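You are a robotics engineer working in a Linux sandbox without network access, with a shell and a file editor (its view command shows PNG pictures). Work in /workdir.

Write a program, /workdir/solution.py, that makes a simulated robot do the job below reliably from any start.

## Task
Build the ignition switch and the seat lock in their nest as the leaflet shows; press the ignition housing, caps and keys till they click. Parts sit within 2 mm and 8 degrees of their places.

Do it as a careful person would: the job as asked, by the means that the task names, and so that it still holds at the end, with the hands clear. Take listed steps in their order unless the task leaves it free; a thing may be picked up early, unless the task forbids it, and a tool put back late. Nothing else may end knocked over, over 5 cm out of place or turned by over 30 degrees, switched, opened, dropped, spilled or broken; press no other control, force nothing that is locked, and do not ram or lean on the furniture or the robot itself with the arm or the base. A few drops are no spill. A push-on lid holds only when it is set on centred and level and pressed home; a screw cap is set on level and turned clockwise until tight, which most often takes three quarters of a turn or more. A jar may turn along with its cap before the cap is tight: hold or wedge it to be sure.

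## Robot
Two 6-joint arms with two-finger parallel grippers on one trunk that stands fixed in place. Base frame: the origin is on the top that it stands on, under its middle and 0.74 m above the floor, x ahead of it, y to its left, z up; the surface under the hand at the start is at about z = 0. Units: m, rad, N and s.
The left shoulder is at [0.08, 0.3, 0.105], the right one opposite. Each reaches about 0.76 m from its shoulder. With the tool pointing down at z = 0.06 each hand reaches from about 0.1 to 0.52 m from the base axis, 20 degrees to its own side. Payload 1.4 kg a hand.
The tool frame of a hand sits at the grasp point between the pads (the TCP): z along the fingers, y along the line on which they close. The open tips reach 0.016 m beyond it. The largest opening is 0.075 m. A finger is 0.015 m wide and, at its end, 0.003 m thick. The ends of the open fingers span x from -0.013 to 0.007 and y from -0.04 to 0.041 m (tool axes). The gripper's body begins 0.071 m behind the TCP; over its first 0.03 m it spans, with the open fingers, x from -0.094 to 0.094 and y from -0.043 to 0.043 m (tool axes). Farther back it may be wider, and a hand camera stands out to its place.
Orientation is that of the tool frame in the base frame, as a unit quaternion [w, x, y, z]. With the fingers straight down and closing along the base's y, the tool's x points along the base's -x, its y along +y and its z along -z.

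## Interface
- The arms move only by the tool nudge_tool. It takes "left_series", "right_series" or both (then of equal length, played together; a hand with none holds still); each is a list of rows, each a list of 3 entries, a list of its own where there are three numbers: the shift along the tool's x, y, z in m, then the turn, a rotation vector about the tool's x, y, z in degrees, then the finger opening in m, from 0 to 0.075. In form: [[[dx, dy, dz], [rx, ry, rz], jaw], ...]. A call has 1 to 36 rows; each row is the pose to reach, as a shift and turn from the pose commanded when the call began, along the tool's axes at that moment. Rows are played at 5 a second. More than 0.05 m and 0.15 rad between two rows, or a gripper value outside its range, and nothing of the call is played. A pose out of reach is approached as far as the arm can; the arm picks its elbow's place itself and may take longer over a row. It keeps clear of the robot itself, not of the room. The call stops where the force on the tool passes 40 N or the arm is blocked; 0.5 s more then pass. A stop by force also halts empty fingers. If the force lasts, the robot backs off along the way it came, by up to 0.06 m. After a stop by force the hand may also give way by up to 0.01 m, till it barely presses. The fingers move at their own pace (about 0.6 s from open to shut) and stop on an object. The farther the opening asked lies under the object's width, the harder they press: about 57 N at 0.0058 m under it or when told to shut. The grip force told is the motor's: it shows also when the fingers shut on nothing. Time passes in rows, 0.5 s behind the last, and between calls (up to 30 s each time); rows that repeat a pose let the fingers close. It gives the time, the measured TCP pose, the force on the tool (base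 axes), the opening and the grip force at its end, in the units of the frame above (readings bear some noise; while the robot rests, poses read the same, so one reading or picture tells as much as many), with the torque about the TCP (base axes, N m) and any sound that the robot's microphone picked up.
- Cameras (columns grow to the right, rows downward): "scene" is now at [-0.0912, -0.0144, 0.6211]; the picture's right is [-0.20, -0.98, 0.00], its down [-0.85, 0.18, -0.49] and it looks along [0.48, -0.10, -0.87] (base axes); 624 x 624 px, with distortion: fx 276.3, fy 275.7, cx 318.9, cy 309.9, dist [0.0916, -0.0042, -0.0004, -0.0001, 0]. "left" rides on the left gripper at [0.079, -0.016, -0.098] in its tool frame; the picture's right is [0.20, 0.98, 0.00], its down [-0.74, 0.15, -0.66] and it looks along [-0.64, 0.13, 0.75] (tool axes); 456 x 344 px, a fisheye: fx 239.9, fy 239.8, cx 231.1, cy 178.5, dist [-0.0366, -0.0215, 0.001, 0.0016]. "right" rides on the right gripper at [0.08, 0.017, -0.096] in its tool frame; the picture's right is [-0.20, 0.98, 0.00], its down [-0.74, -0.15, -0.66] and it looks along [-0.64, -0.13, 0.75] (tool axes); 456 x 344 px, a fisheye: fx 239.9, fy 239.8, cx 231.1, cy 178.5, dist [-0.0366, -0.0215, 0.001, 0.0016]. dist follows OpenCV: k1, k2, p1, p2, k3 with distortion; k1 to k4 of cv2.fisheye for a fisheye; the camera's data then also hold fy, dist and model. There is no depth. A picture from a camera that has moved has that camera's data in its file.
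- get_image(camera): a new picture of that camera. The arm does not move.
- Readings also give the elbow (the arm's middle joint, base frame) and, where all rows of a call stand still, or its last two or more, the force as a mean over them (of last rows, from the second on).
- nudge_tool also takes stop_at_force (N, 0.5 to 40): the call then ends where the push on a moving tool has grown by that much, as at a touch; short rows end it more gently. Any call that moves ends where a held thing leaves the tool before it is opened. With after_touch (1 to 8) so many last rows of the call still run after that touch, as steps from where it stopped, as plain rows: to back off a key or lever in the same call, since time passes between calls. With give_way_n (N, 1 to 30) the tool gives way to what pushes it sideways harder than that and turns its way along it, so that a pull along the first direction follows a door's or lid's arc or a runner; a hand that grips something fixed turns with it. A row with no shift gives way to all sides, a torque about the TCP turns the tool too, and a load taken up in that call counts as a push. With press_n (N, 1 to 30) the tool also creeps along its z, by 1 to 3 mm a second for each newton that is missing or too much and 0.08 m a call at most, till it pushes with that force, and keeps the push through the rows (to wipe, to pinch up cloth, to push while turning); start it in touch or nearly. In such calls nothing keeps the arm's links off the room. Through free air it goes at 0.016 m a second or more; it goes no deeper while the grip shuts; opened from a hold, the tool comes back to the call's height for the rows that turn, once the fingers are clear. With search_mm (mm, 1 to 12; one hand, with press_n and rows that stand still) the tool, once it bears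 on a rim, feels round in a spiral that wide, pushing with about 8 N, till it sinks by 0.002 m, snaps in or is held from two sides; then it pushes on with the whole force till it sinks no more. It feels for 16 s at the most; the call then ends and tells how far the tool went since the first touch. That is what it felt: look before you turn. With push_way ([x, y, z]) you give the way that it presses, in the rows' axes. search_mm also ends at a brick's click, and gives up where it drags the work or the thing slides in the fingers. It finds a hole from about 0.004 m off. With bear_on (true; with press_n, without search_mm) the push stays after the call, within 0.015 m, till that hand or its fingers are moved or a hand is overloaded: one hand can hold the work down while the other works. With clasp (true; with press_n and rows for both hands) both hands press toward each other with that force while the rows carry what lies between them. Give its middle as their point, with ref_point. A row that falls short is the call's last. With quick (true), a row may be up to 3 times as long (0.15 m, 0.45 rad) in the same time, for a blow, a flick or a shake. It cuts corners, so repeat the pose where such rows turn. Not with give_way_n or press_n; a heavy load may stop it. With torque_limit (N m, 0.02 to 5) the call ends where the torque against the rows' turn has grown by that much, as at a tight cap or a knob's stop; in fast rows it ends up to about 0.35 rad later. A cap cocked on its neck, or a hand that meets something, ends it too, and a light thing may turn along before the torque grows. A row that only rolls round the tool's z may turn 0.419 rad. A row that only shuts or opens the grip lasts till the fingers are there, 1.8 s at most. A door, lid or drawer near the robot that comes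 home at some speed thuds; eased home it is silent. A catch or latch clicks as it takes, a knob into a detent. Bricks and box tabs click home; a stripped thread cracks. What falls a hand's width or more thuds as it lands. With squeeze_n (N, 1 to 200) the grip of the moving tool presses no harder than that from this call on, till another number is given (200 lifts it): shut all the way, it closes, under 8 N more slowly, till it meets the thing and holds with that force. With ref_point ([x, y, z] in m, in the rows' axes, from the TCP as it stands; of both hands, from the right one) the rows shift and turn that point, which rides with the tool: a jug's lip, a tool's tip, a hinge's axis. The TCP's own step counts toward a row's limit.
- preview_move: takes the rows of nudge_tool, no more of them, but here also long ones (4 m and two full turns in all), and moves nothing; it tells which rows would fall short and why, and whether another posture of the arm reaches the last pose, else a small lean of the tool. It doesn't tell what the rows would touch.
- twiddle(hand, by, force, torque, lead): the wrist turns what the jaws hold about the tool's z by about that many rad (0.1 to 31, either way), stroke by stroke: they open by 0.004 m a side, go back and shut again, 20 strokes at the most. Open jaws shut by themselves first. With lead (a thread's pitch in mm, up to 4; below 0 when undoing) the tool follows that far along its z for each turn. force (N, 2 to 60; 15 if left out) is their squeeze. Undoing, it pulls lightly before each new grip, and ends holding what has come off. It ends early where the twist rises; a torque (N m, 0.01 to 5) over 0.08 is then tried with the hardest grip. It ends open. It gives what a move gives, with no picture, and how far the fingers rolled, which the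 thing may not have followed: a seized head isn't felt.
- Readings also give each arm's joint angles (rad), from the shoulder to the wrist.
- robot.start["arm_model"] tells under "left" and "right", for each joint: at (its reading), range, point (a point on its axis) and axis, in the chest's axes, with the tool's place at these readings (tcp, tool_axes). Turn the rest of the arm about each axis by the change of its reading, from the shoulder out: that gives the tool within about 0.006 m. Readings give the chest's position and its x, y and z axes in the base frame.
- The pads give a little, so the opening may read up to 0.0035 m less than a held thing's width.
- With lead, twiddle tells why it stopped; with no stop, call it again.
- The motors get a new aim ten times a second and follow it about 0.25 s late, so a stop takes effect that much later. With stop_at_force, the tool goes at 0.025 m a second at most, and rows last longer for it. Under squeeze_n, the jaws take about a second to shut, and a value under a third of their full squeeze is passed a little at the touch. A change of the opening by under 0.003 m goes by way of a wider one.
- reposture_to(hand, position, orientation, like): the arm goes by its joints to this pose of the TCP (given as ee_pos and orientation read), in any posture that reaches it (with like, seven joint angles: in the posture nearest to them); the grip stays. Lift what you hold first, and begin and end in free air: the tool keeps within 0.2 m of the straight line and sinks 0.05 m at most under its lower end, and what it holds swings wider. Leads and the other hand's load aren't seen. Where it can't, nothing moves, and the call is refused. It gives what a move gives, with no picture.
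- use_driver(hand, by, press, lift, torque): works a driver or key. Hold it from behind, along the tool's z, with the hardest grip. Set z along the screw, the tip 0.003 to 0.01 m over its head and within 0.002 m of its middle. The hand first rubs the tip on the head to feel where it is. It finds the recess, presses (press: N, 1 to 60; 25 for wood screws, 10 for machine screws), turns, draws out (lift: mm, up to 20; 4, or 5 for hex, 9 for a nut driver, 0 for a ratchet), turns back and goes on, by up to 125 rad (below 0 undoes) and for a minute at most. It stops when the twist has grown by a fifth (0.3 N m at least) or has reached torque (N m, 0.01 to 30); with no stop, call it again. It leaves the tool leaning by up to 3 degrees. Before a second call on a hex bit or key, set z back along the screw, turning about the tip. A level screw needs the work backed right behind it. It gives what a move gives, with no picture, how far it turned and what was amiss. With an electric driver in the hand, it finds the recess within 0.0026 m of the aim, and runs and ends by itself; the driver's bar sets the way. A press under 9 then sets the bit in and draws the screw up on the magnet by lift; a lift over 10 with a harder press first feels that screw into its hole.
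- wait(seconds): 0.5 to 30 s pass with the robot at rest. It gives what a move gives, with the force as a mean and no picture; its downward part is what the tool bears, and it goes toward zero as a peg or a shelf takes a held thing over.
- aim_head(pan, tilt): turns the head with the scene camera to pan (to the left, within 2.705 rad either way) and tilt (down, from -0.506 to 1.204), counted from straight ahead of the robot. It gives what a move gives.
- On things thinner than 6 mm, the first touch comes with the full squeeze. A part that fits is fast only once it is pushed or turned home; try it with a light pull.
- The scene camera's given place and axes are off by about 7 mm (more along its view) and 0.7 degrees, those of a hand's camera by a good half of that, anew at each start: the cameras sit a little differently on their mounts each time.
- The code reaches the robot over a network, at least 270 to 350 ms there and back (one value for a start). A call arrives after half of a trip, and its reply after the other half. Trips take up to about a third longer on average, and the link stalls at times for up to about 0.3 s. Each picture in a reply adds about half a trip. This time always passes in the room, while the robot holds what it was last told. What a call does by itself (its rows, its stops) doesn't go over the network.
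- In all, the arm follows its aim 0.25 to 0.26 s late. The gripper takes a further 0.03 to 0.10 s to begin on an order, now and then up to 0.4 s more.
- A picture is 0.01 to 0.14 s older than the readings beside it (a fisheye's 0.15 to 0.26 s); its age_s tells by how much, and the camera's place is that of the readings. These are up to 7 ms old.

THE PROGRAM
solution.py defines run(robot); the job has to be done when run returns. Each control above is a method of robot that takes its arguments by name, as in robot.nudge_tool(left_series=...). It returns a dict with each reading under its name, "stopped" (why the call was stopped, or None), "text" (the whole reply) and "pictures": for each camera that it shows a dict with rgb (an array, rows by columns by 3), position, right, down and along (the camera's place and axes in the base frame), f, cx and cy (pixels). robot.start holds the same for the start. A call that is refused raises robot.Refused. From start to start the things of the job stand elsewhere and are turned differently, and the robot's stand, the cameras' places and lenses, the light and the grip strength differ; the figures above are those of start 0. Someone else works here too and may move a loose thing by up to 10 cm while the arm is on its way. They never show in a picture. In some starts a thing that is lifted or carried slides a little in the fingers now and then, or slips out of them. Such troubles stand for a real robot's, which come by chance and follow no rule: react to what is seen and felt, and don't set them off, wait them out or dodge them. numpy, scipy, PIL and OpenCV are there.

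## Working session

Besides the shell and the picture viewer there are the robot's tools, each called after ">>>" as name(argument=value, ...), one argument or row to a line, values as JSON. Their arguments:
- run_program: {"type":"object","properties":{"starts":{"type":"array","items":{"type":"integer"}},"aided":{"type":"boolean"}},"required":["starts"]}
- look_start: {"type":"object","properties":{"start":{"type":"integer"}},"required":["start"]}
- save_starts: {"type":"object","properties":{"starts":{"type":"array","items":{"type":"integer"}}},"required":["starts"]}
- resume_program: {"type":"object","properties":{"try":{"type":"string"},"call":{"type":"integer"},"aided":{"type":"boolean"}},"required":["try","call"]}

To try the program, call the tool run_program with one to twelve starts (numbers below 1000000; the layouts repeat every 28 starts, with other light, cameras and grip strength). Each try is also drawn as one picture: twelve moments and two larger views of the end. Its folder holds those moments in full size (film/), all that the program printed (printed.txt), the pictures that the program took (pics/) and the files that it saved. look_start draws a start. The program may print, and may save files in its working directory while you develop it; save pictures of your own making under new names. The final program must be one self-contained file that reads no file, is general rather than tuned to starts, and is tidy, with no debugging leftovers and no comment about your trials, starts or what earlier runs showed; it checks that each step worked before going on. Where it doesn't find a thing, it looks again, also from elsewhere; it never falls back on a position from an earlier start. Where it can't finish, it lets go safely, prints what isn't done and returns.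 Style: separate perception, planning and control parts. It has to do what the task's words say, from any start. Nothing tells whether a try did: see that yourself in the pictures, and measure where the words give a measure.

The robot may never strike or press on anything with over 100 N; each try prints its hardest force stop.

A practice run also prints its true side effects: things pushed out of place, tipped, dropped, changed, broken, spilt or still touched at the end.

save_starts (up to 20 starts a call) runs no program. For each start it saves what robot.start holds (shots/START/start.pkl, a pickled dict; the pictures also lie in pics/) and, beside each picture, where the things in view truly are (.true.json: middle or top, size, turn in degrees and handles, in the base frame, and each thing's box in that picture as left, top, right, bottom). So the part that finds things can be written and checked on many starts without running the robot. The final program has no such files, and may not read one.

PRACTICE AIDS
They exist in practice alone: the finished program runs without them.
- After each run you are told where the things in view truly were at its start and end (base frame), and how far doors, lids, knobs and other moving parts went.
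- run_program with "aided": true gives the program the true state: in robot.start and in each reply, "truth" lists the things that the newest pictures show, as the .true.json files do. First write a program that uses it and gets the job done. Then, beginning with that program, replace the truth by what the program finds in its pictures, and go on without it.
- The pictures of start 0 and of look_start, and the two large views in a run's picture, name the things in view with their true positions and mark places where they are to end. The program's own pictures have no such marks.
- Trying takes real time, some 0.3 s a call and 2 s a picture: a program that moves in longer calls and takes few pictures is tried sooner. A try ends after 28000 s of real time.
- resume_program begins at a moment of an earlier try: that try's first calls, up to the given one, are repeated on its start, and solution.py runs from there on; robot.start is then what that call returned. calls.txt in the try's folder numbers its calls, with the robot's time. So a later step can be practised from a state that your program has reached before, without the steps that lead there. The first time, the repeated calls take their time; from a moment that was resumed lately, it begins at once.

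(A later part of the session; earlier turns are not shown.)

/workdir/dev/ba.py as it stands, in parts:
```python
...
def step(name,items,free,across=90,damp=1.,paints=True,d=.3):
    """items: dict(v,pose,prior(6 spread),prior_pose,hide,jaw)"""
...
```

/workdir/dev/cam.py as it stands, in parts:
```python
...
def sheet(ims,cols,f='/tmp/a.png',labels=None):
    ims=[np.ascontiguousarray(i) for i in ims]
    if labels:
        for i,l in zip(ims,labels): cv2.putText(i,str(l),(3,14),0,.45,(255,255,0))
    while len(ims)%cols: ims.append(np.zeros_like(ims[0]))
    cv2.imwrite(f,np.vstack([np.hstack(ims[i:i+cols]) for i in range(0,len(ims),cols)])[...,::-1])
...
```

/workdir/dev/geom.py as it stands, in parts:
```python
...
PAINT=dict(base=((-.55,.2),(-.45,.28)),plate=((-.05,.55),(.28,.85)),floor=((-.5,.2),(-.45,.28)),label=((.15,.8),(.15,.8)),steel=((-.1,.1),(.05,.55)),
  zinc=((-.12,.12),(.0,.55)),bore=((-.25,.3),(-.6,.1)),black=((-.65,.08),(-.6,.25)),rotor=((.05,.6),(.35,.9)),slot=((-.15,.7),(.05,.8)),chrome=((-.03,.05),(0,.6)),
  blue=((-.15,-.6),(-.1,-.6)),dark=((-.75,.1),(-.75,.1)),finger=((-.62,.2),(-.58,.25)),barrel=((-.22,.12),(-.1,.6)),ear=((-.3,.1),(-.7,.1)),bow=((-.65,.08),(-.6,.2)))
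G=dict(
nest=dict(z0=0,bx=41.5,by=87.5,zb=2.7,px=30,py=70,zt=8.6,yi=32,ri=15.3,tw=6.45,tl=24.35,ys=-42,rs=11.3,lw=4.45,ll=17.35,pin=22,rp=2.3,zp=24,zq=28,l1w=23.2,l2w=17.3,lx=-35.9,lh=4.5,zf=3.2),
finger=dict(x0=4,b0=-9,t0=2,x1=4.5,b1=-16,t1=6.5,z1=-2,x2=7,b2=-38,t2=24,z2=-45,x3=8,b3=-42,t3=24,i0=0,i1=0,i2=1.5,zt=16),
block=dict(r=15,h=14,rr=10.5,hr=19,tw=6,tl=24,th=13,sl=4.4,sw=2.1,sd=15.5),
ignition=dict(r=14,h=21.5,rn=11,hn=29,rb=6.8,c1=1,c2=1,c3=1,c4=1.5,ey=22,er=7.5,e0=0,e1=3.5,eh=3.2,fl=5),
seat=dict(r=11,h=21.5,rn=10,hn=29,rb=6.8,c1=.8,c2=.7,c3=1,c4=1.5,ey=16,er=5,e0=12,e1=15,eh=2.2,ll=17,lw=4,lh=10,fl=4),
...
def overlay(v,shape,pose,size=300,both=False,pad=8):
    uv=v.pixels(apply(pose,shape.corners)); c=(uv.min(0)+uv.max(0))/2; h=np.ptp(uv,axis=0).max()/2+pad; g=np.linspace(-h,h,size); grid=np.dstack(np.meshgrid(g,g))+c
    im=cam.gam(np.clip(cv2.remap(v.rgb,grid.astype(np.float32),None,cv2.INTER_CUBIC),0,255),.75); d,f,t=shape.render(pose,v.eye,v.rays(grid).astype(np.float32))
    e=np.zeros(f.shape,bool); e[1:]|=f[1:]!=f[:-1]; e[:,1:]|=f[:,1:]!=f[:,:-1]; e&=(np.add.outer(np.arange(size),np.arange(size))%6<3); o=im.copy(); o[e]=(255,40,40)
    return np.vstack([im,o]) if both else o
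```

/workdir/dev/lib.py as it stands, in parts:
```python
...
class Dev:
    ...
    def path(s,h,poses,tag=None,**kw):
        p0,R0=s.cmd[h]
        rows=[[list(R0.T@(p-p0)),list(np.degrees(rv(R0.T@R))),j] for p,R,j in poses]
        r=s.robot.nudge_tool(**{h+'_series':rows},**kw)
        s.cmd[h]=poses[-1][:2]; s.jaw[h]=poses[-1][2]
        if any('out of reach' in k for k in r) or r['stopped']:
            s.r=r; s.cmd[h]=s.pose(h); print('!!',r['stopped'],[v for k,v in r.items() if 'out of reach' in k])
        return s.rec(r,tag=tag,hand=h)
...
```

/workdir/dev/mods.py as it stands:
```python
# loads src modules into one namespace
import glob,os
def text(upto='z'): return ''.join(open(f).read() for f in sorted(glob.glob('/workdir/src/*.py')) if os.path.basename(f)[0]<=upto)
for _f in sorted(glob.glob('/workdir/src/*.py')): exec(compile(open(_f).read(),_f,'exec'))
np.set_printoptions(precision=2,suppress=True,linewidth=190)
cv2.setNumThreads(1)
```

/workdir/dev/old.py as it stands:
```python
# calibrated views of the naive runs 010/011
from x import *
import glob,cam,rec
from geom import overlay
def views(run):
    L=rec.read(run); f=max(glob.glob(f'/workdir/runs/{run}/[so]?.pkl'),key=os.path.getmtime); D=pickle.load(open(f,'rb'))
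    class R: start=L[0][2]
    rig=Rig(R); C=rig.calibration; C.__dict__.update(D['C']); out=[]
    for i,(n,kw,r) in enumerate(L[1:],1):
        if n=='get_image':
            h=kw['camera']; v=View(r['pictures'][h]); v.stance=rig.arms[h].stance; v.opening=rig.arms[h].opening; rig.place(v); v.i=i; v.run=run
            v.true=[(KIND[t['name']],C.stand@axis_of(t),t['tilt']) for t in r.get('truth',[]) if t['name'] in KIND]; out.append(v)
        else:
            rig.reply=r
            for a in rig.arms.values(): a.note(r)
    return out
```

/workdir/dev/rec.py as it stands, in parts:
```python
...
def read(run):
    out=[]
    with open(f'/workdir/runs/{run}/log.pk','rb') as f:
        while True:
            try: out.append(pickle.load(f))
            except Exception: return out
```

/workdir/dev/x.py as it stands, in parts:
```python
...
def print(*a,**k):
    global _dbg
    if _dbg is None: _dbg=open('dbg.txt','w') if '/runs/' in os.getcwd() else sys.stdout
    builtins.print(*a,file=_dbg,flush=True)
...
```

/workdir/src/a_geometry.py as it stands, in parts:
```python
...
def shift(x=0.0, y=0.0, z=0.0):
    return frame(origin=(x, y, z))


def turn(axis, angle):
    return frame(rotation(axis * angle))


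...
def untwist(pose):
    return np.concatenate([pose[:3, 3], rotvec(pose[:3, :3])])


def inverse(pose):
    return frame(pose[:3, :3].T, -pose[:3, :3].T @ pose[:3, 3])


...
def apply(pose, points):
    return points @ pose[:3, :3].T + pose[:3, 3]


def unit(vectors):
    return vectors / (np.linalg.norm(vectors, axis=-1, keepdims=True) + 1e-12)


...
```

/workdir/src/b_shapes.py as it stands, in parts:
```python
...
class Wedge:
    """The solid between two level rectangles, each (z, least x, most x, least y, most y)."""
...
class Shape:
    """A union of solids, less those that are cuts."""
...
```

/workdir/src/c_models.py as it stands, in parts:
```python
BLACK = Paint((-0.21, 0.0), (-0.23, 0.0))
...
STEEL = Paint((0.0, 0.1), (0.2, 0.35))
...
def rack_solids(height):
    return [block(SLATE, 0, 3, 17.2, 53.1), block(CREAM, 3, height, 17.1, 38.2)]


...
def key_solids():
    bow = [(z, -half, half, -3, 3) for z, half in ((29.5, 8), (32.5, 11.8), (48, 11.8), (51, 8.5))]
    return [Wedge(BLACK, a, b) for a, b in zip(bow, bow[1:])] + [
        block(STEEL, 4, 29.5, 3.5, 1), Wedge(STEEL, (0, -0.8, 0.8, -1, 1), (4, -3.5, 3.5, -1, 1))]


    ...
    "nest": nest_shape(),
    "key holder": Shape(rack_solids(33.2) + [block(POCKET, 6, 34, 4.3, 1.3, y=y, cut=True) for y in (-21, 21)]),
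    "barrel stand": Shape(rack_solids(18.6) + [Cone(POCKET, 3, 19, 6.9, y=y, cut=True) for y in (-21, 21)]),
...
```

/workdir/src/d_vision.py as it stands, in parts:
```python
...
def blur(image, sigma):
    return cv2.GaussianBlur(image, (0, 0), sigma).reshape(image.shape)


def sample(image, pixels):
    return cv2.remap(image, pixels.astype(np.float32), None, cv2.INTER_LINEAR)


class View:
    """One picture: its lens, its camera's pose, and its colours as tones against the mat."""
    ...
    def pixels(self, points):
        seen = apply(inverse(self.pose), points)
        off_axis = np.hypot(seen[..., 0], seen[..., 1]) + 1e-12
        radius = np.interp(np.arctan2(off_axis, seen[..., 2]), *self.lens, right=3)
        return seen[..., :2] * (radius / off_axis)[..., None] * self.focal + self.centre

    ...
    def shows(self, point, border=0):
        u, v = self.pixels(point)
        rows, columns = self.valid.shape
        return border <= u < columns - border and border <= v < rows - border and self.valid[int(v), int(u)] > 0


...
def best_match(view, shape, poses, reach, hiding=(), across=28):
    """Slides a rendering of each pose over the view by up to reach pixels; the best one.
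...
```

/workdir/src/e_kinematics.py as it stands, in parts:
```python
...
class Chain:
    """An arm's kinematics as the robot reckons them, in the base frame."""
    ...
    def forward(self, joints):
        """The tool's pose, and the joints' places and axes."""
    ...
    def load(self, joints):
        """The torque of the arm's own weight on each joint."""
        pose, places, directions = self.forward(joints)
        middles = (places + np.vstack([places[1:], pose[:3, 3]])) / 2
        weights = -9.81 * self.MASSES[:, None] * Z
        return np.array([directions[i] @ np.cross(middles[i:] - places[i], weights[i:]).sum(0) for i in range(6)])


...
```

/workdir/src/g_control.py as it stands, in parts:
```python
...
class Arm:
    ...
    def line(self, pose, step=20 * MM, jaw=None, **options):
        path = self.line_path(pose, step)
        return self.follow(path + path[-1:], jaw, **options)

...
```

View /tmp/a.png

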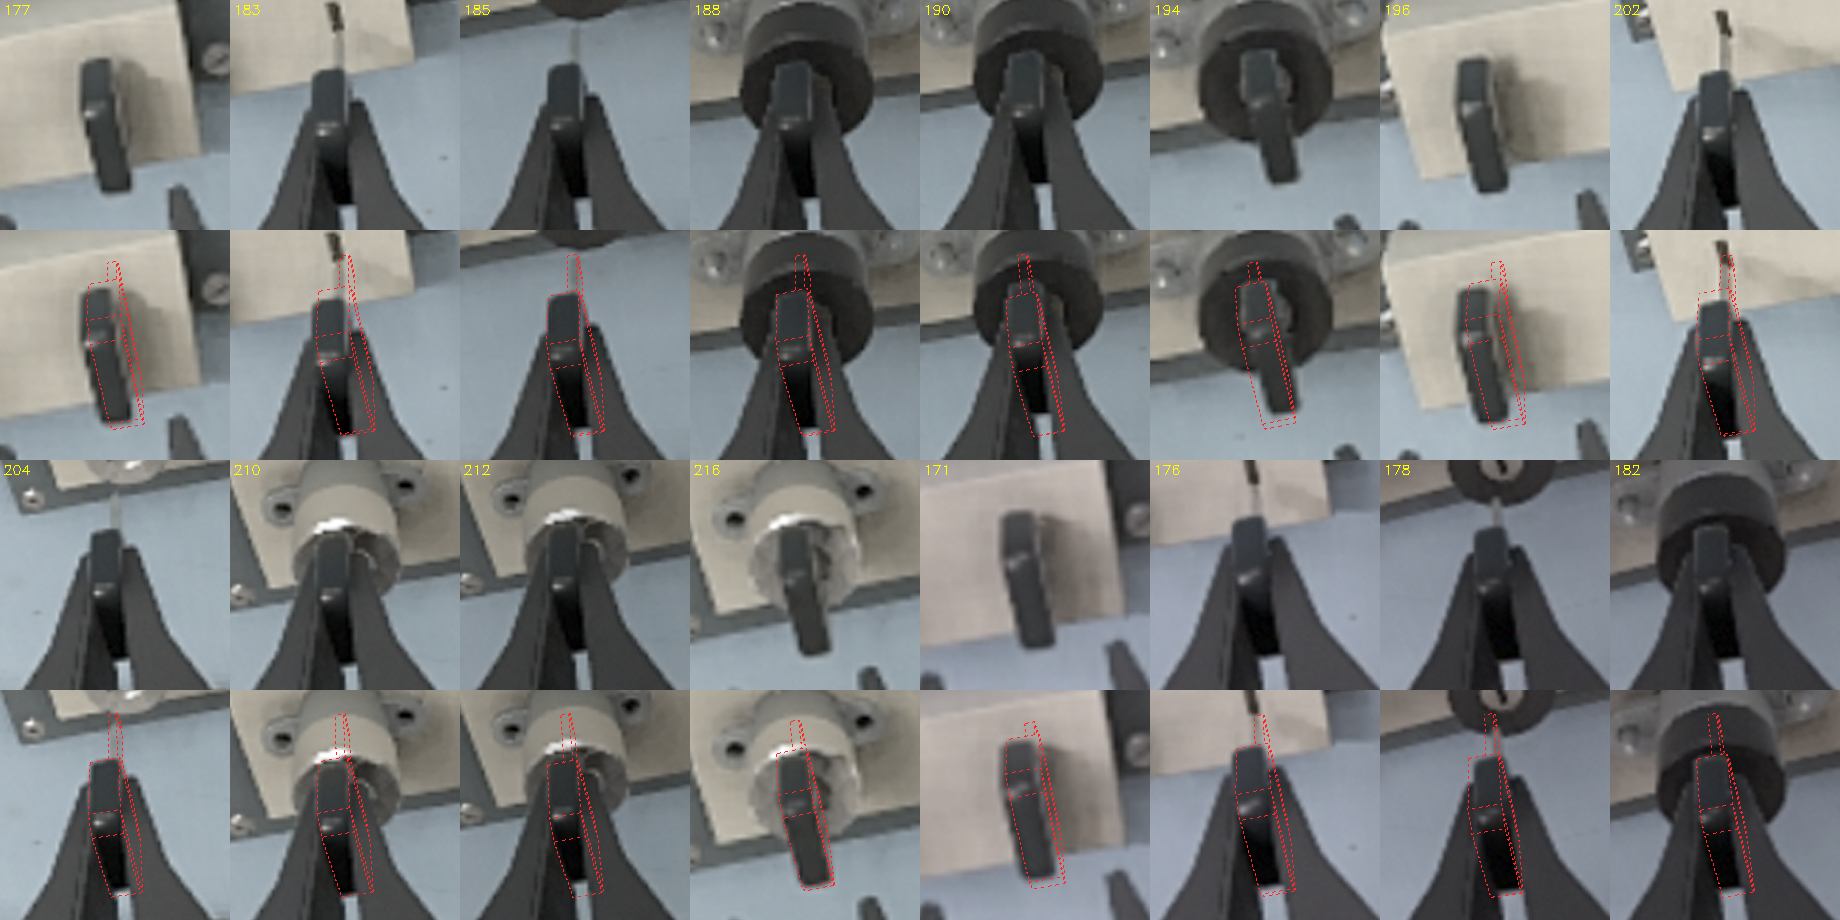

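```bash
cd /workdir/dev; OMP_NUM_THREADS=1 python - <<'E'
from old import *
c=[]
for run in sorted(os.path.basename(r) for r in glob.glob('/workdir/runs/01[01]*')):
    try: V=views(run)
    except Exception as e: builtins.print(run,e); continue
    for v in V:
        for k,T,t in v.true:
            if k=='key' and v.shows(T[:3,3]+[0,0,.04],15):
                d=apply(T,np.array([0,0,.04]))-v.eye; c.append((abs(unit(d)@T[:3,1])/np.linalg.norm(d),v,T))
c.sort(key=lambda a:-a[0]); builtins.print([round(a[0],1) for a in c[:16]])
cam.sheet([overlay(v,SHAPES['key'],T,230,True) for _,v,T in c[:16]],8)
E
```

```text
[np.float64(4.4), np.float64(4.3), np.float64(4.2), np.float64(4.1), np.float64(4.0), np.float64(3.9), np.float64(3.8), np.float64(3.7), np.float64(3.6), np.float64(3.6), np.float64(3.5), np.float64(3.5), np.float64(3.4), np.float64(3.3), np.float64(3.2), np.float64(3.1)]
```

View /tmp/a.png

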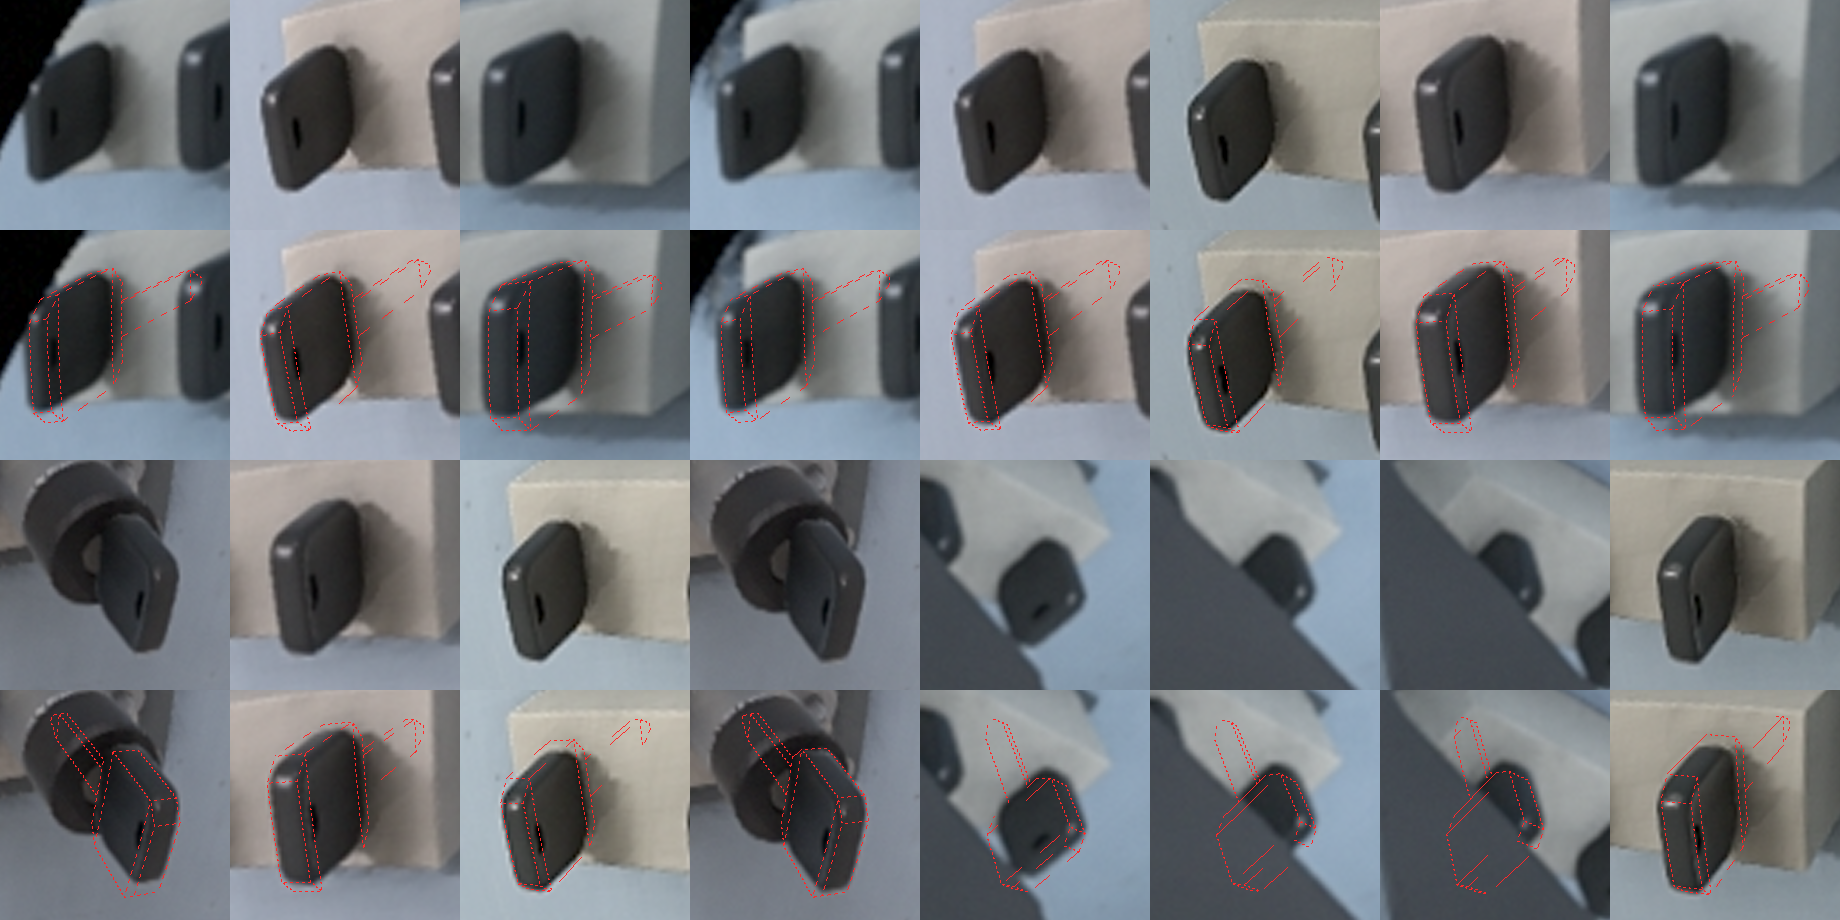

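```bash
cd /workdir/dev; cat > k5.py <<'E'
from old import *
import geom,ba
P=geom.P
geom.G['key']=dict(bw=11.6,bt=2.8,z0=29.5,c0=3,c1=2,h=50.6,w0=9,w3=9.5,t3=2.2,lw=3.5,lt=1)
def make(name,g=None,jaw=0):
    g=type('G',(),geom.G[name] if g is None else g)
    L=[(z,-w,w,-t,t) for z,w,t in((g.z0,g.w0,g.t3),(g.z0+g.c0,g.bw,g.bt),(g.h-g.c1,g.bw,g.bt),(g.h,g.w3,g.t3))]
    return Shape([Wedge(P('bow'),u,v) for u,v in zip(L,L[1:])]+[block(P('steel'),4,g.z0,g.lw,g.lt),Wedge(P('steel'),(0,-.8,.8,-g.lt,g.lt),(4,-g.lw,g.lw,-g.lt,g.lt))])
ba.make=make; geom.PAINT['bow']=[list(a) for a in BLACK]; geom.PAINT['steel']=[list(a) for a in STEEL]
items=[]
for run in sorted(os.path.basename(r) for r in glob.glob('/workdir/runs/01[01]*')):
    for v in views(run):
        for k,T,t in v.true:
            top=T[:3,3]+[0,0,.04]
            if k=='key' and t==0 and T[2,3]<.007 and v.shows(top,25) and np.linalg.norm(top-v.eye)<.2:
                v.jaw=v.opening; items.append(dict(v=v,pose=T,p0=T,true=T,spread=[.002,.002,.001,.004,.004,.01],hide=v.fingers+[Body(Shape([block(CREAM,3,33.2,17,17)]),shift(*T[:2,3]))][:0],min=.5))
builtins.print(len(items))
for i in range(6): ba.step('key',items,['bw','bt','z0','c0','c1','w0','w3','t3'] if i else [],across=80,d=.35,paints=False,damp=.7)
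E=np.array([untwist(inverse(it['true'])@it['pose']) for it in items])/U; builtins.print('err',np.median(E,0),E.std(0))
cam.sheet([overlay(it['v'],make('key'),it['pose'],220,True) for it in items[::max(1,len(items)//8)][:8]],8)
E
OMP_NUM_THREADS=1 python k5.py
```

```text
25
key like 0.462 
key like 0.574 bw=11.48 bt=2.84 z0=28.95 c0=3.52 c1=1.94 w0=9.10 w3=9.21 t3=2.38
key like 0.685 bw=11.41 bt=2.85 z0=28.64 c0=3.74 c1=1.90 w0=8.36 w3=9.02 t3=2.56
key like 0.703 bw=11.34 bt=2.80 z0=28.56 c0=3.84 c1=1.99 w0=8.26 w3=8.93 t3=2.77
key like 0.720 bw=11.29 bt=2.80 z0=28.50 c0=3.94 c1=2.03 w0=8.00 w3=8.92 t3=2.92
key like 0.723 bw=11.24 bt=2.82 z0=28.44 c0=4.10 c1=2.04 w0=7.89 w3=8.92 t3=3.04
err [ 0.3443 -1.3856 -0.2698  0.2534  0.0005  0.2376] [1.4155 1.8574 2.117  0.2493 0.158  0.4646]
```

View /tmp/a.png

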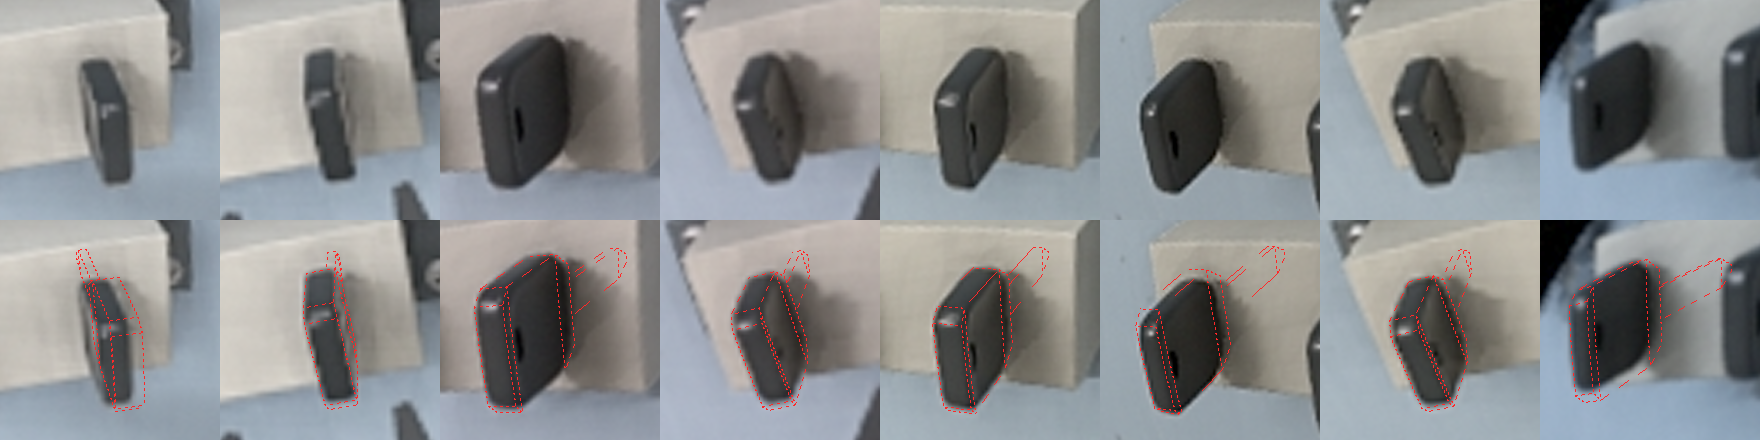

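```bash
cd /workdir/dev; cat > k5.py <<'E'
from old import *
import geom,ba
P=geom.P
geom.G['key']=dict(bw=11.4,bt=2.8,z0=29,c0=3,c1=2,h=50.6,w0=9,w3=9.3,t3=2.4,lw=3.5,lt=1,sy=21,bx=17.2,by=53.1,zb=3,px=17.1,py=38.2,zt=33.2)
def make(name,g=None,jaw=0):
    g=type('G',(),geom.G[name] if g is None else g); s=[block(P('base'),0,g.zb,g.bx,g.by),block(P('plate'),g.zb,g.zt,g.px,g.py)]
    for y in(-g.sy,g.sy):
        L=[(z+5.7,-w,w,y-t,y+t) for z,w,t in((g.z0,g.w0,g.t3),(g.z0+g.c0,g.bw,g.bt),(g.h-g.c1,g.bw,g.bt),(g.h,g.w3,g.t3))]
        s+=[Wedge(P('bow'),u,v) for u,v in zip(L,L[1:])]+[block(P('steel'),10,g.z0+5.7,g.lw,g.lt,y=y)]
    return Shape(s)
ba.make=make
for n,p in dict(bow=BLACK,steel=STEEL,base=SLATE,plate=CREAM).items(): geom.PAINT[n]=[list(a) for a in p]
items=[]
for run in sorted(os.path.basename(r) for r in glob.glob('/workdir/runs/01[01]*')):
    for v in views(run):
        ks=[T for k,T,t in v.true if k=='key' and t==0 and T[2,3]<.007]; T=shift(.035,-.25); top=T[:3,3]+[0,0,.04]
        if len(ks)==2 and v.shows(top,40) and np.linalg.norm(top-v.eye)<.26:
            m=best_match(v,make('key'),[T],15,v.fingers,across=50)
            v.jaw=v.opening; items.append(dict(v=v,pose=m.pose,p0=T,true=T,spread=[.004,.004,.003,.008,.008,.01],hide=v.fingers,min=.5))
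builtins.print(len(items))
for i in range(6): ba.step('key',items,['bw','bt','z0','c0','c1','w0','w3','t3','bx','by','zb','px','py','zt'] if i else [],across=170,d=.35,paints=i==5,damp=.7)
builtins.print({k:geom.PAINT[k] for k in('bow','steel','base','plate')})
E=np.array([untwist(inverse(it['true'])@it['pose']) for it in items])/U; builtins.print('err',np.median(E,0),E.std(0))
cam.sheet([overlay(it['v'],make('key'),it['pose'],300,True) for it in items[::max(1,len(items)//6)][:6]],6)
E
OMP_NUM_THREADS=1 python k5.py
```

```text
12
key like 0.612 
key like 0.619 bw=11.15 bt=2.80 z0=28.77 c0=3.35 c1=2.00 w0=8.68 w3=8.90 t3=2.43 bx=17.19 by=53.19 zb=3.04 px=17.12 py=38.11 zt=33.32
key like 0.644 bw=11.00 bt=2.80 z0=28.57 c0=3.63 c1=2.01 w0=8.44 w3=8.62 t3=2.46 bx=17.17 by=53.18 zb=3.10 px=17.12 py=38.05 zt=33.41
key like 0.659 bw=10.91 bt=2.80 z0=28.41 c0=3.82 c1=2.10 w0=8.19 w3=8.51 t3=2.47 bx=17.16 by=53.14 zb=3.14 px=17.11 py=38.00 zt=33.49
key like 0.662 bw=10.87 bt=2.81 z0=28.28 c0=3.97 c1=2.13 w0=8.05 w3=8.34 t3=2.46 bx=17.14 by=53.08 zb=3.17 px=17.10 py=37.95 zt=33.57
key like 0.663 bw=10.83 bt=2.83 z0=28.17 c0=4.10 c1=2.18 w0=8.04 w3=8.28 t3=2.46 bx=17.12 by=53.03 zb=3.21 px=17.08 py=37.92 zt=33.65
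{'bow': [[-0.26, 0.11], [-0.33, 0.05]], 'steel': [[0.0, 0.1], [0.2, 0.35]], 'base': [[-0.33, -0.09], [-0.22, 0.02]], 'plate': [[-0.05, 0.21], [0.06, 0.46]]}
err [ 0.0626 -2.2758  0.4123 -0.1318 -0.524  -0.1428] [1.763  1.0055 0.5718 0.1915 0.2687 0.1862]
```

View /tmp/a.png

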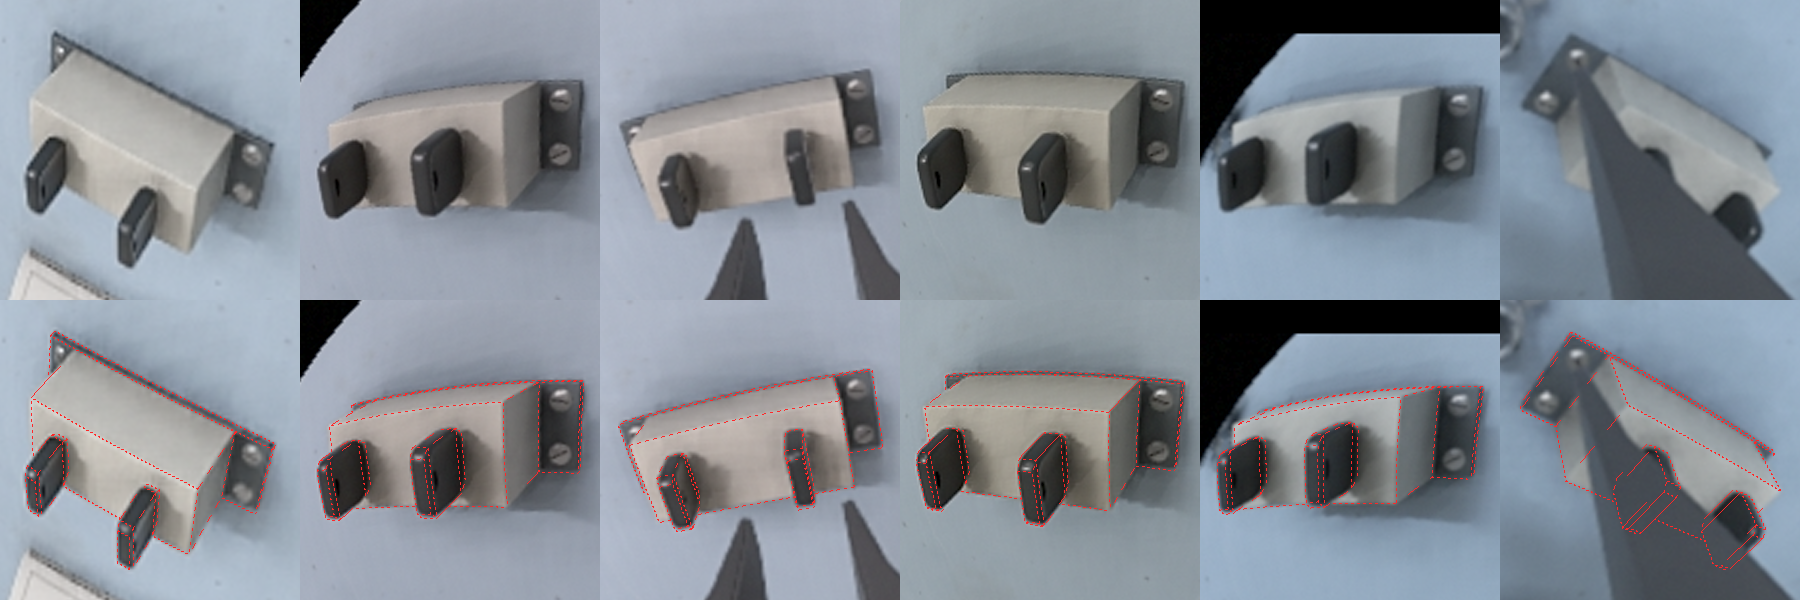

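```bash
cd /workdir/dev; python - <<'E'
import re
f='/workdir/src/c_models.py'; s=open(f).read()
s=s.replace("""    bow = [(z, -half, half, -3, 3) for z, half in ((29.5, 8), (32.5, 11.8), (48, 11.8), (51, 8.5))]
    return [Wedge(BLACK, a, b) for a, b in zip(bow, bow[1:])] + [
        block(STEEL, 4, 29.5, 3.5, 1), Wedge(STEEL, (0, -0.8, 0.8, -1, 1), (4, -3.5, 3.5, -1, 1))]""",
"""    sections = (28.4, 8.2, 2.5), (32.3, 11.1, 2.8), (48.5, 11.1, 2.8), (50.6, 8.6, 2.5)
    bow = [(z, -wide, wide, -thick, thick) for z, wide, thick in sections]
    return [Wedge(BLACK, a, b) for a, b in zip(bow, bow[1:])] + [
        block(STEEL, 4, 28.4, 3.5, 1), Wedge(STEEL, (0, -0.8, 0.8, -1, 1), (4, -3.5, 3.5, -1, 1))]""")
s=s.replace("rack_solids(33.2)","rack_solids(33.5)")
open(f,'w').write(s)
E
cat > sc.py <<'E'
from mods import *
import pickle,json,cam
def start(s): return pickle.load(open(f'/workdir/shots/{s}/start.pkl','rb'))
def things(s): return json.load(open(f'/workdir/shots/{s%28}/pics/000_scene.true.json'))['things']
def nest_true(s):
    key=max([t['centre'] for t in things(s) if t['name']=='scooter key'],key=lambda c:c[1]); return shift(key[0]-.035,key[1]+.229,0)
E
OMP_NUM_THREADS=1 python - <<'E'
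from sc import *
ims=[]
for s in (9,22):
    S=start(s); v=View(S['pictures']['scene']); z=2.2; im=cv2.resize(cam.gam(S['pictures']['scene']['rgb']),None,fx=z,fy=z,interpolation=cv2.INTER_CUBIC)
    P=lambda p:tuple(((v.pixels(np.array(p,float))+.5)*z).astype(int).tolist())
    for h in HANDS:
        c=Chain(S,h); tool,pl,_=c.forward(c.rest)
        for p in pl: cv2.circle(im,P(p),int(.05/np.linalg.norm(p-v.eye)*276*z),(255,0,0)); cv2.circle(im,P(p),2,(255,0,0))
        for x in(-.094,.094):
            for y in(-.043,.043): cv2.line(im,P(apply(tool,np.array([x,y,-.071]))),P(apply(tool,np.array([x,y,-.101]))),(0,255,0))
    L=[t for t in things(s) if t['name']=='leaflet'][0]; print(L); T=shift(*L['centre'][:2])@turn(Z,(L['yaw']+90)*DEG)
    for y in(-.21,.21):
        cv2.circle(im,P(apply(T,np.array([-.0965,y,0]))),3,(255,255,0))
        for x in np.arange(-.04,.1,.02): cv2.circle(im,P(apply(T,np.array([x,y,.265]))),2,(255,0,255) if abs(x)>1e-6 else (0,255,0))
    for zz in np.arange(0,.5,.05): cv2.circle(im,P([0,0,zz]),2,(255,255,0))
    for x in np.arange(-.1,.8,.1):
        for y in np.arange(-.8,.85,.1): cv2.circle(im,P([x,y,0]),1,(0,0,255),-1)
    ims.append(im[250:1150,130:1330] if s==9 else im[250:1150,170:1370])
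cam.sheet(ims,1)
E
```

```text
{'name': 'leaflet', 'centre': [0.616, 0.001, 0.133], 'size': [0.42, 0.193, 0.265], 'yaw': -90.0, 'tilt': 0, 'foot_top_z': [0.0, 0.265], 'box': [245, 181, 371, 273]}
{'name': 'leaflet', 'centre': [0.604, 0.095, 0.133], 'size': [0.42, 0.193, 0.265], 'yaw': -89.0, 'tilt': 0, 'foot_top_z': [0.0, 0.265], 'box': [259, 183, 418, 307]}
```

View /tmp/a.png

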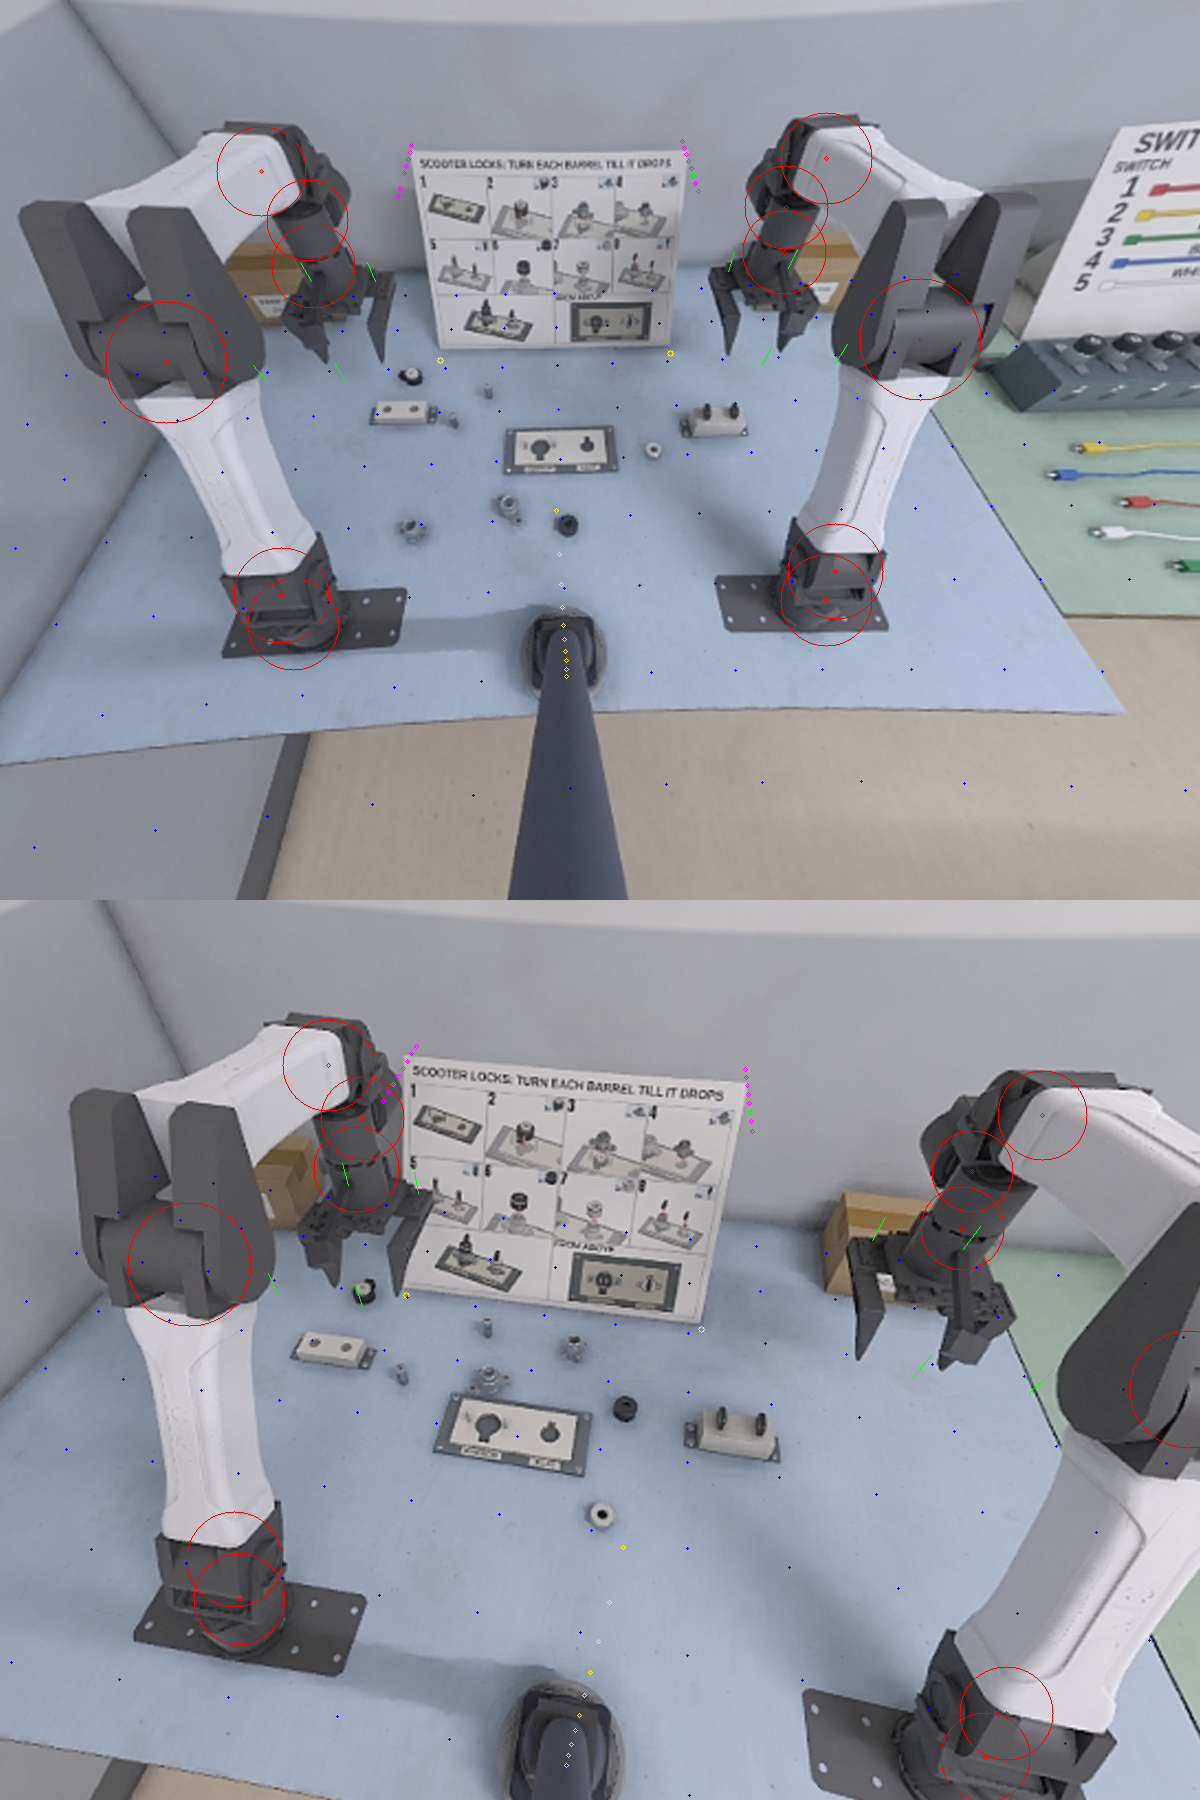

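```bash
cd /workdir/dev; OMP_NUM_THREADS=1 python - <<'E'
from sc import *
ims=[]
for s in (0,3,5,14,17,22,24,27):
    S=start(s); v=View(S['pictures']['scene']); g=np.dstack(np.meshgrid(np.arange(.85,-.15,-.003),np.arange(.8,-.8,-.0034),indexing='ij')); P=np.dstack([g,g[...,:1]*0])
    uv=v.pixels(P); rgb=sample(blur(v.rgb,1),uv); mat=np.median(rgb[(abs(g[...,0]-.3)<.15)&(abs(g[...,1])<.2)],0)
    c=np.log((rgb[...,0]+5)/(rgb[...,2]+5))-np.log(mat[0]/mat[2]); print(s,mat)
    ims.append((cam.gam(rgb.astype(np.uint8)),cv2.applyColorMap(np.clip(c/.4*255+64,0,255).astype(np.uint8),cv2.COLORMAP_JET)[...,::-1]))
cam.sheet([a for a,b in ims[:4]]+[b for a,b in ims[:4]]+[a for a,b in ims[4:]]+[b for a,b in ims[4:]],4)
E
```

```text
0 [104.26 117.65 132.47]
3 [103.05 118.1  129.31]
5 [ 92.74 100.76 105.12]
14 [107.39 122.   137.63]
17 [112.97 128.89 145.74]
22 [115.46 128.22 146.23]
24 [120.95 139.9  161.05]
27 [123.61 144.16 160.4 ]
```

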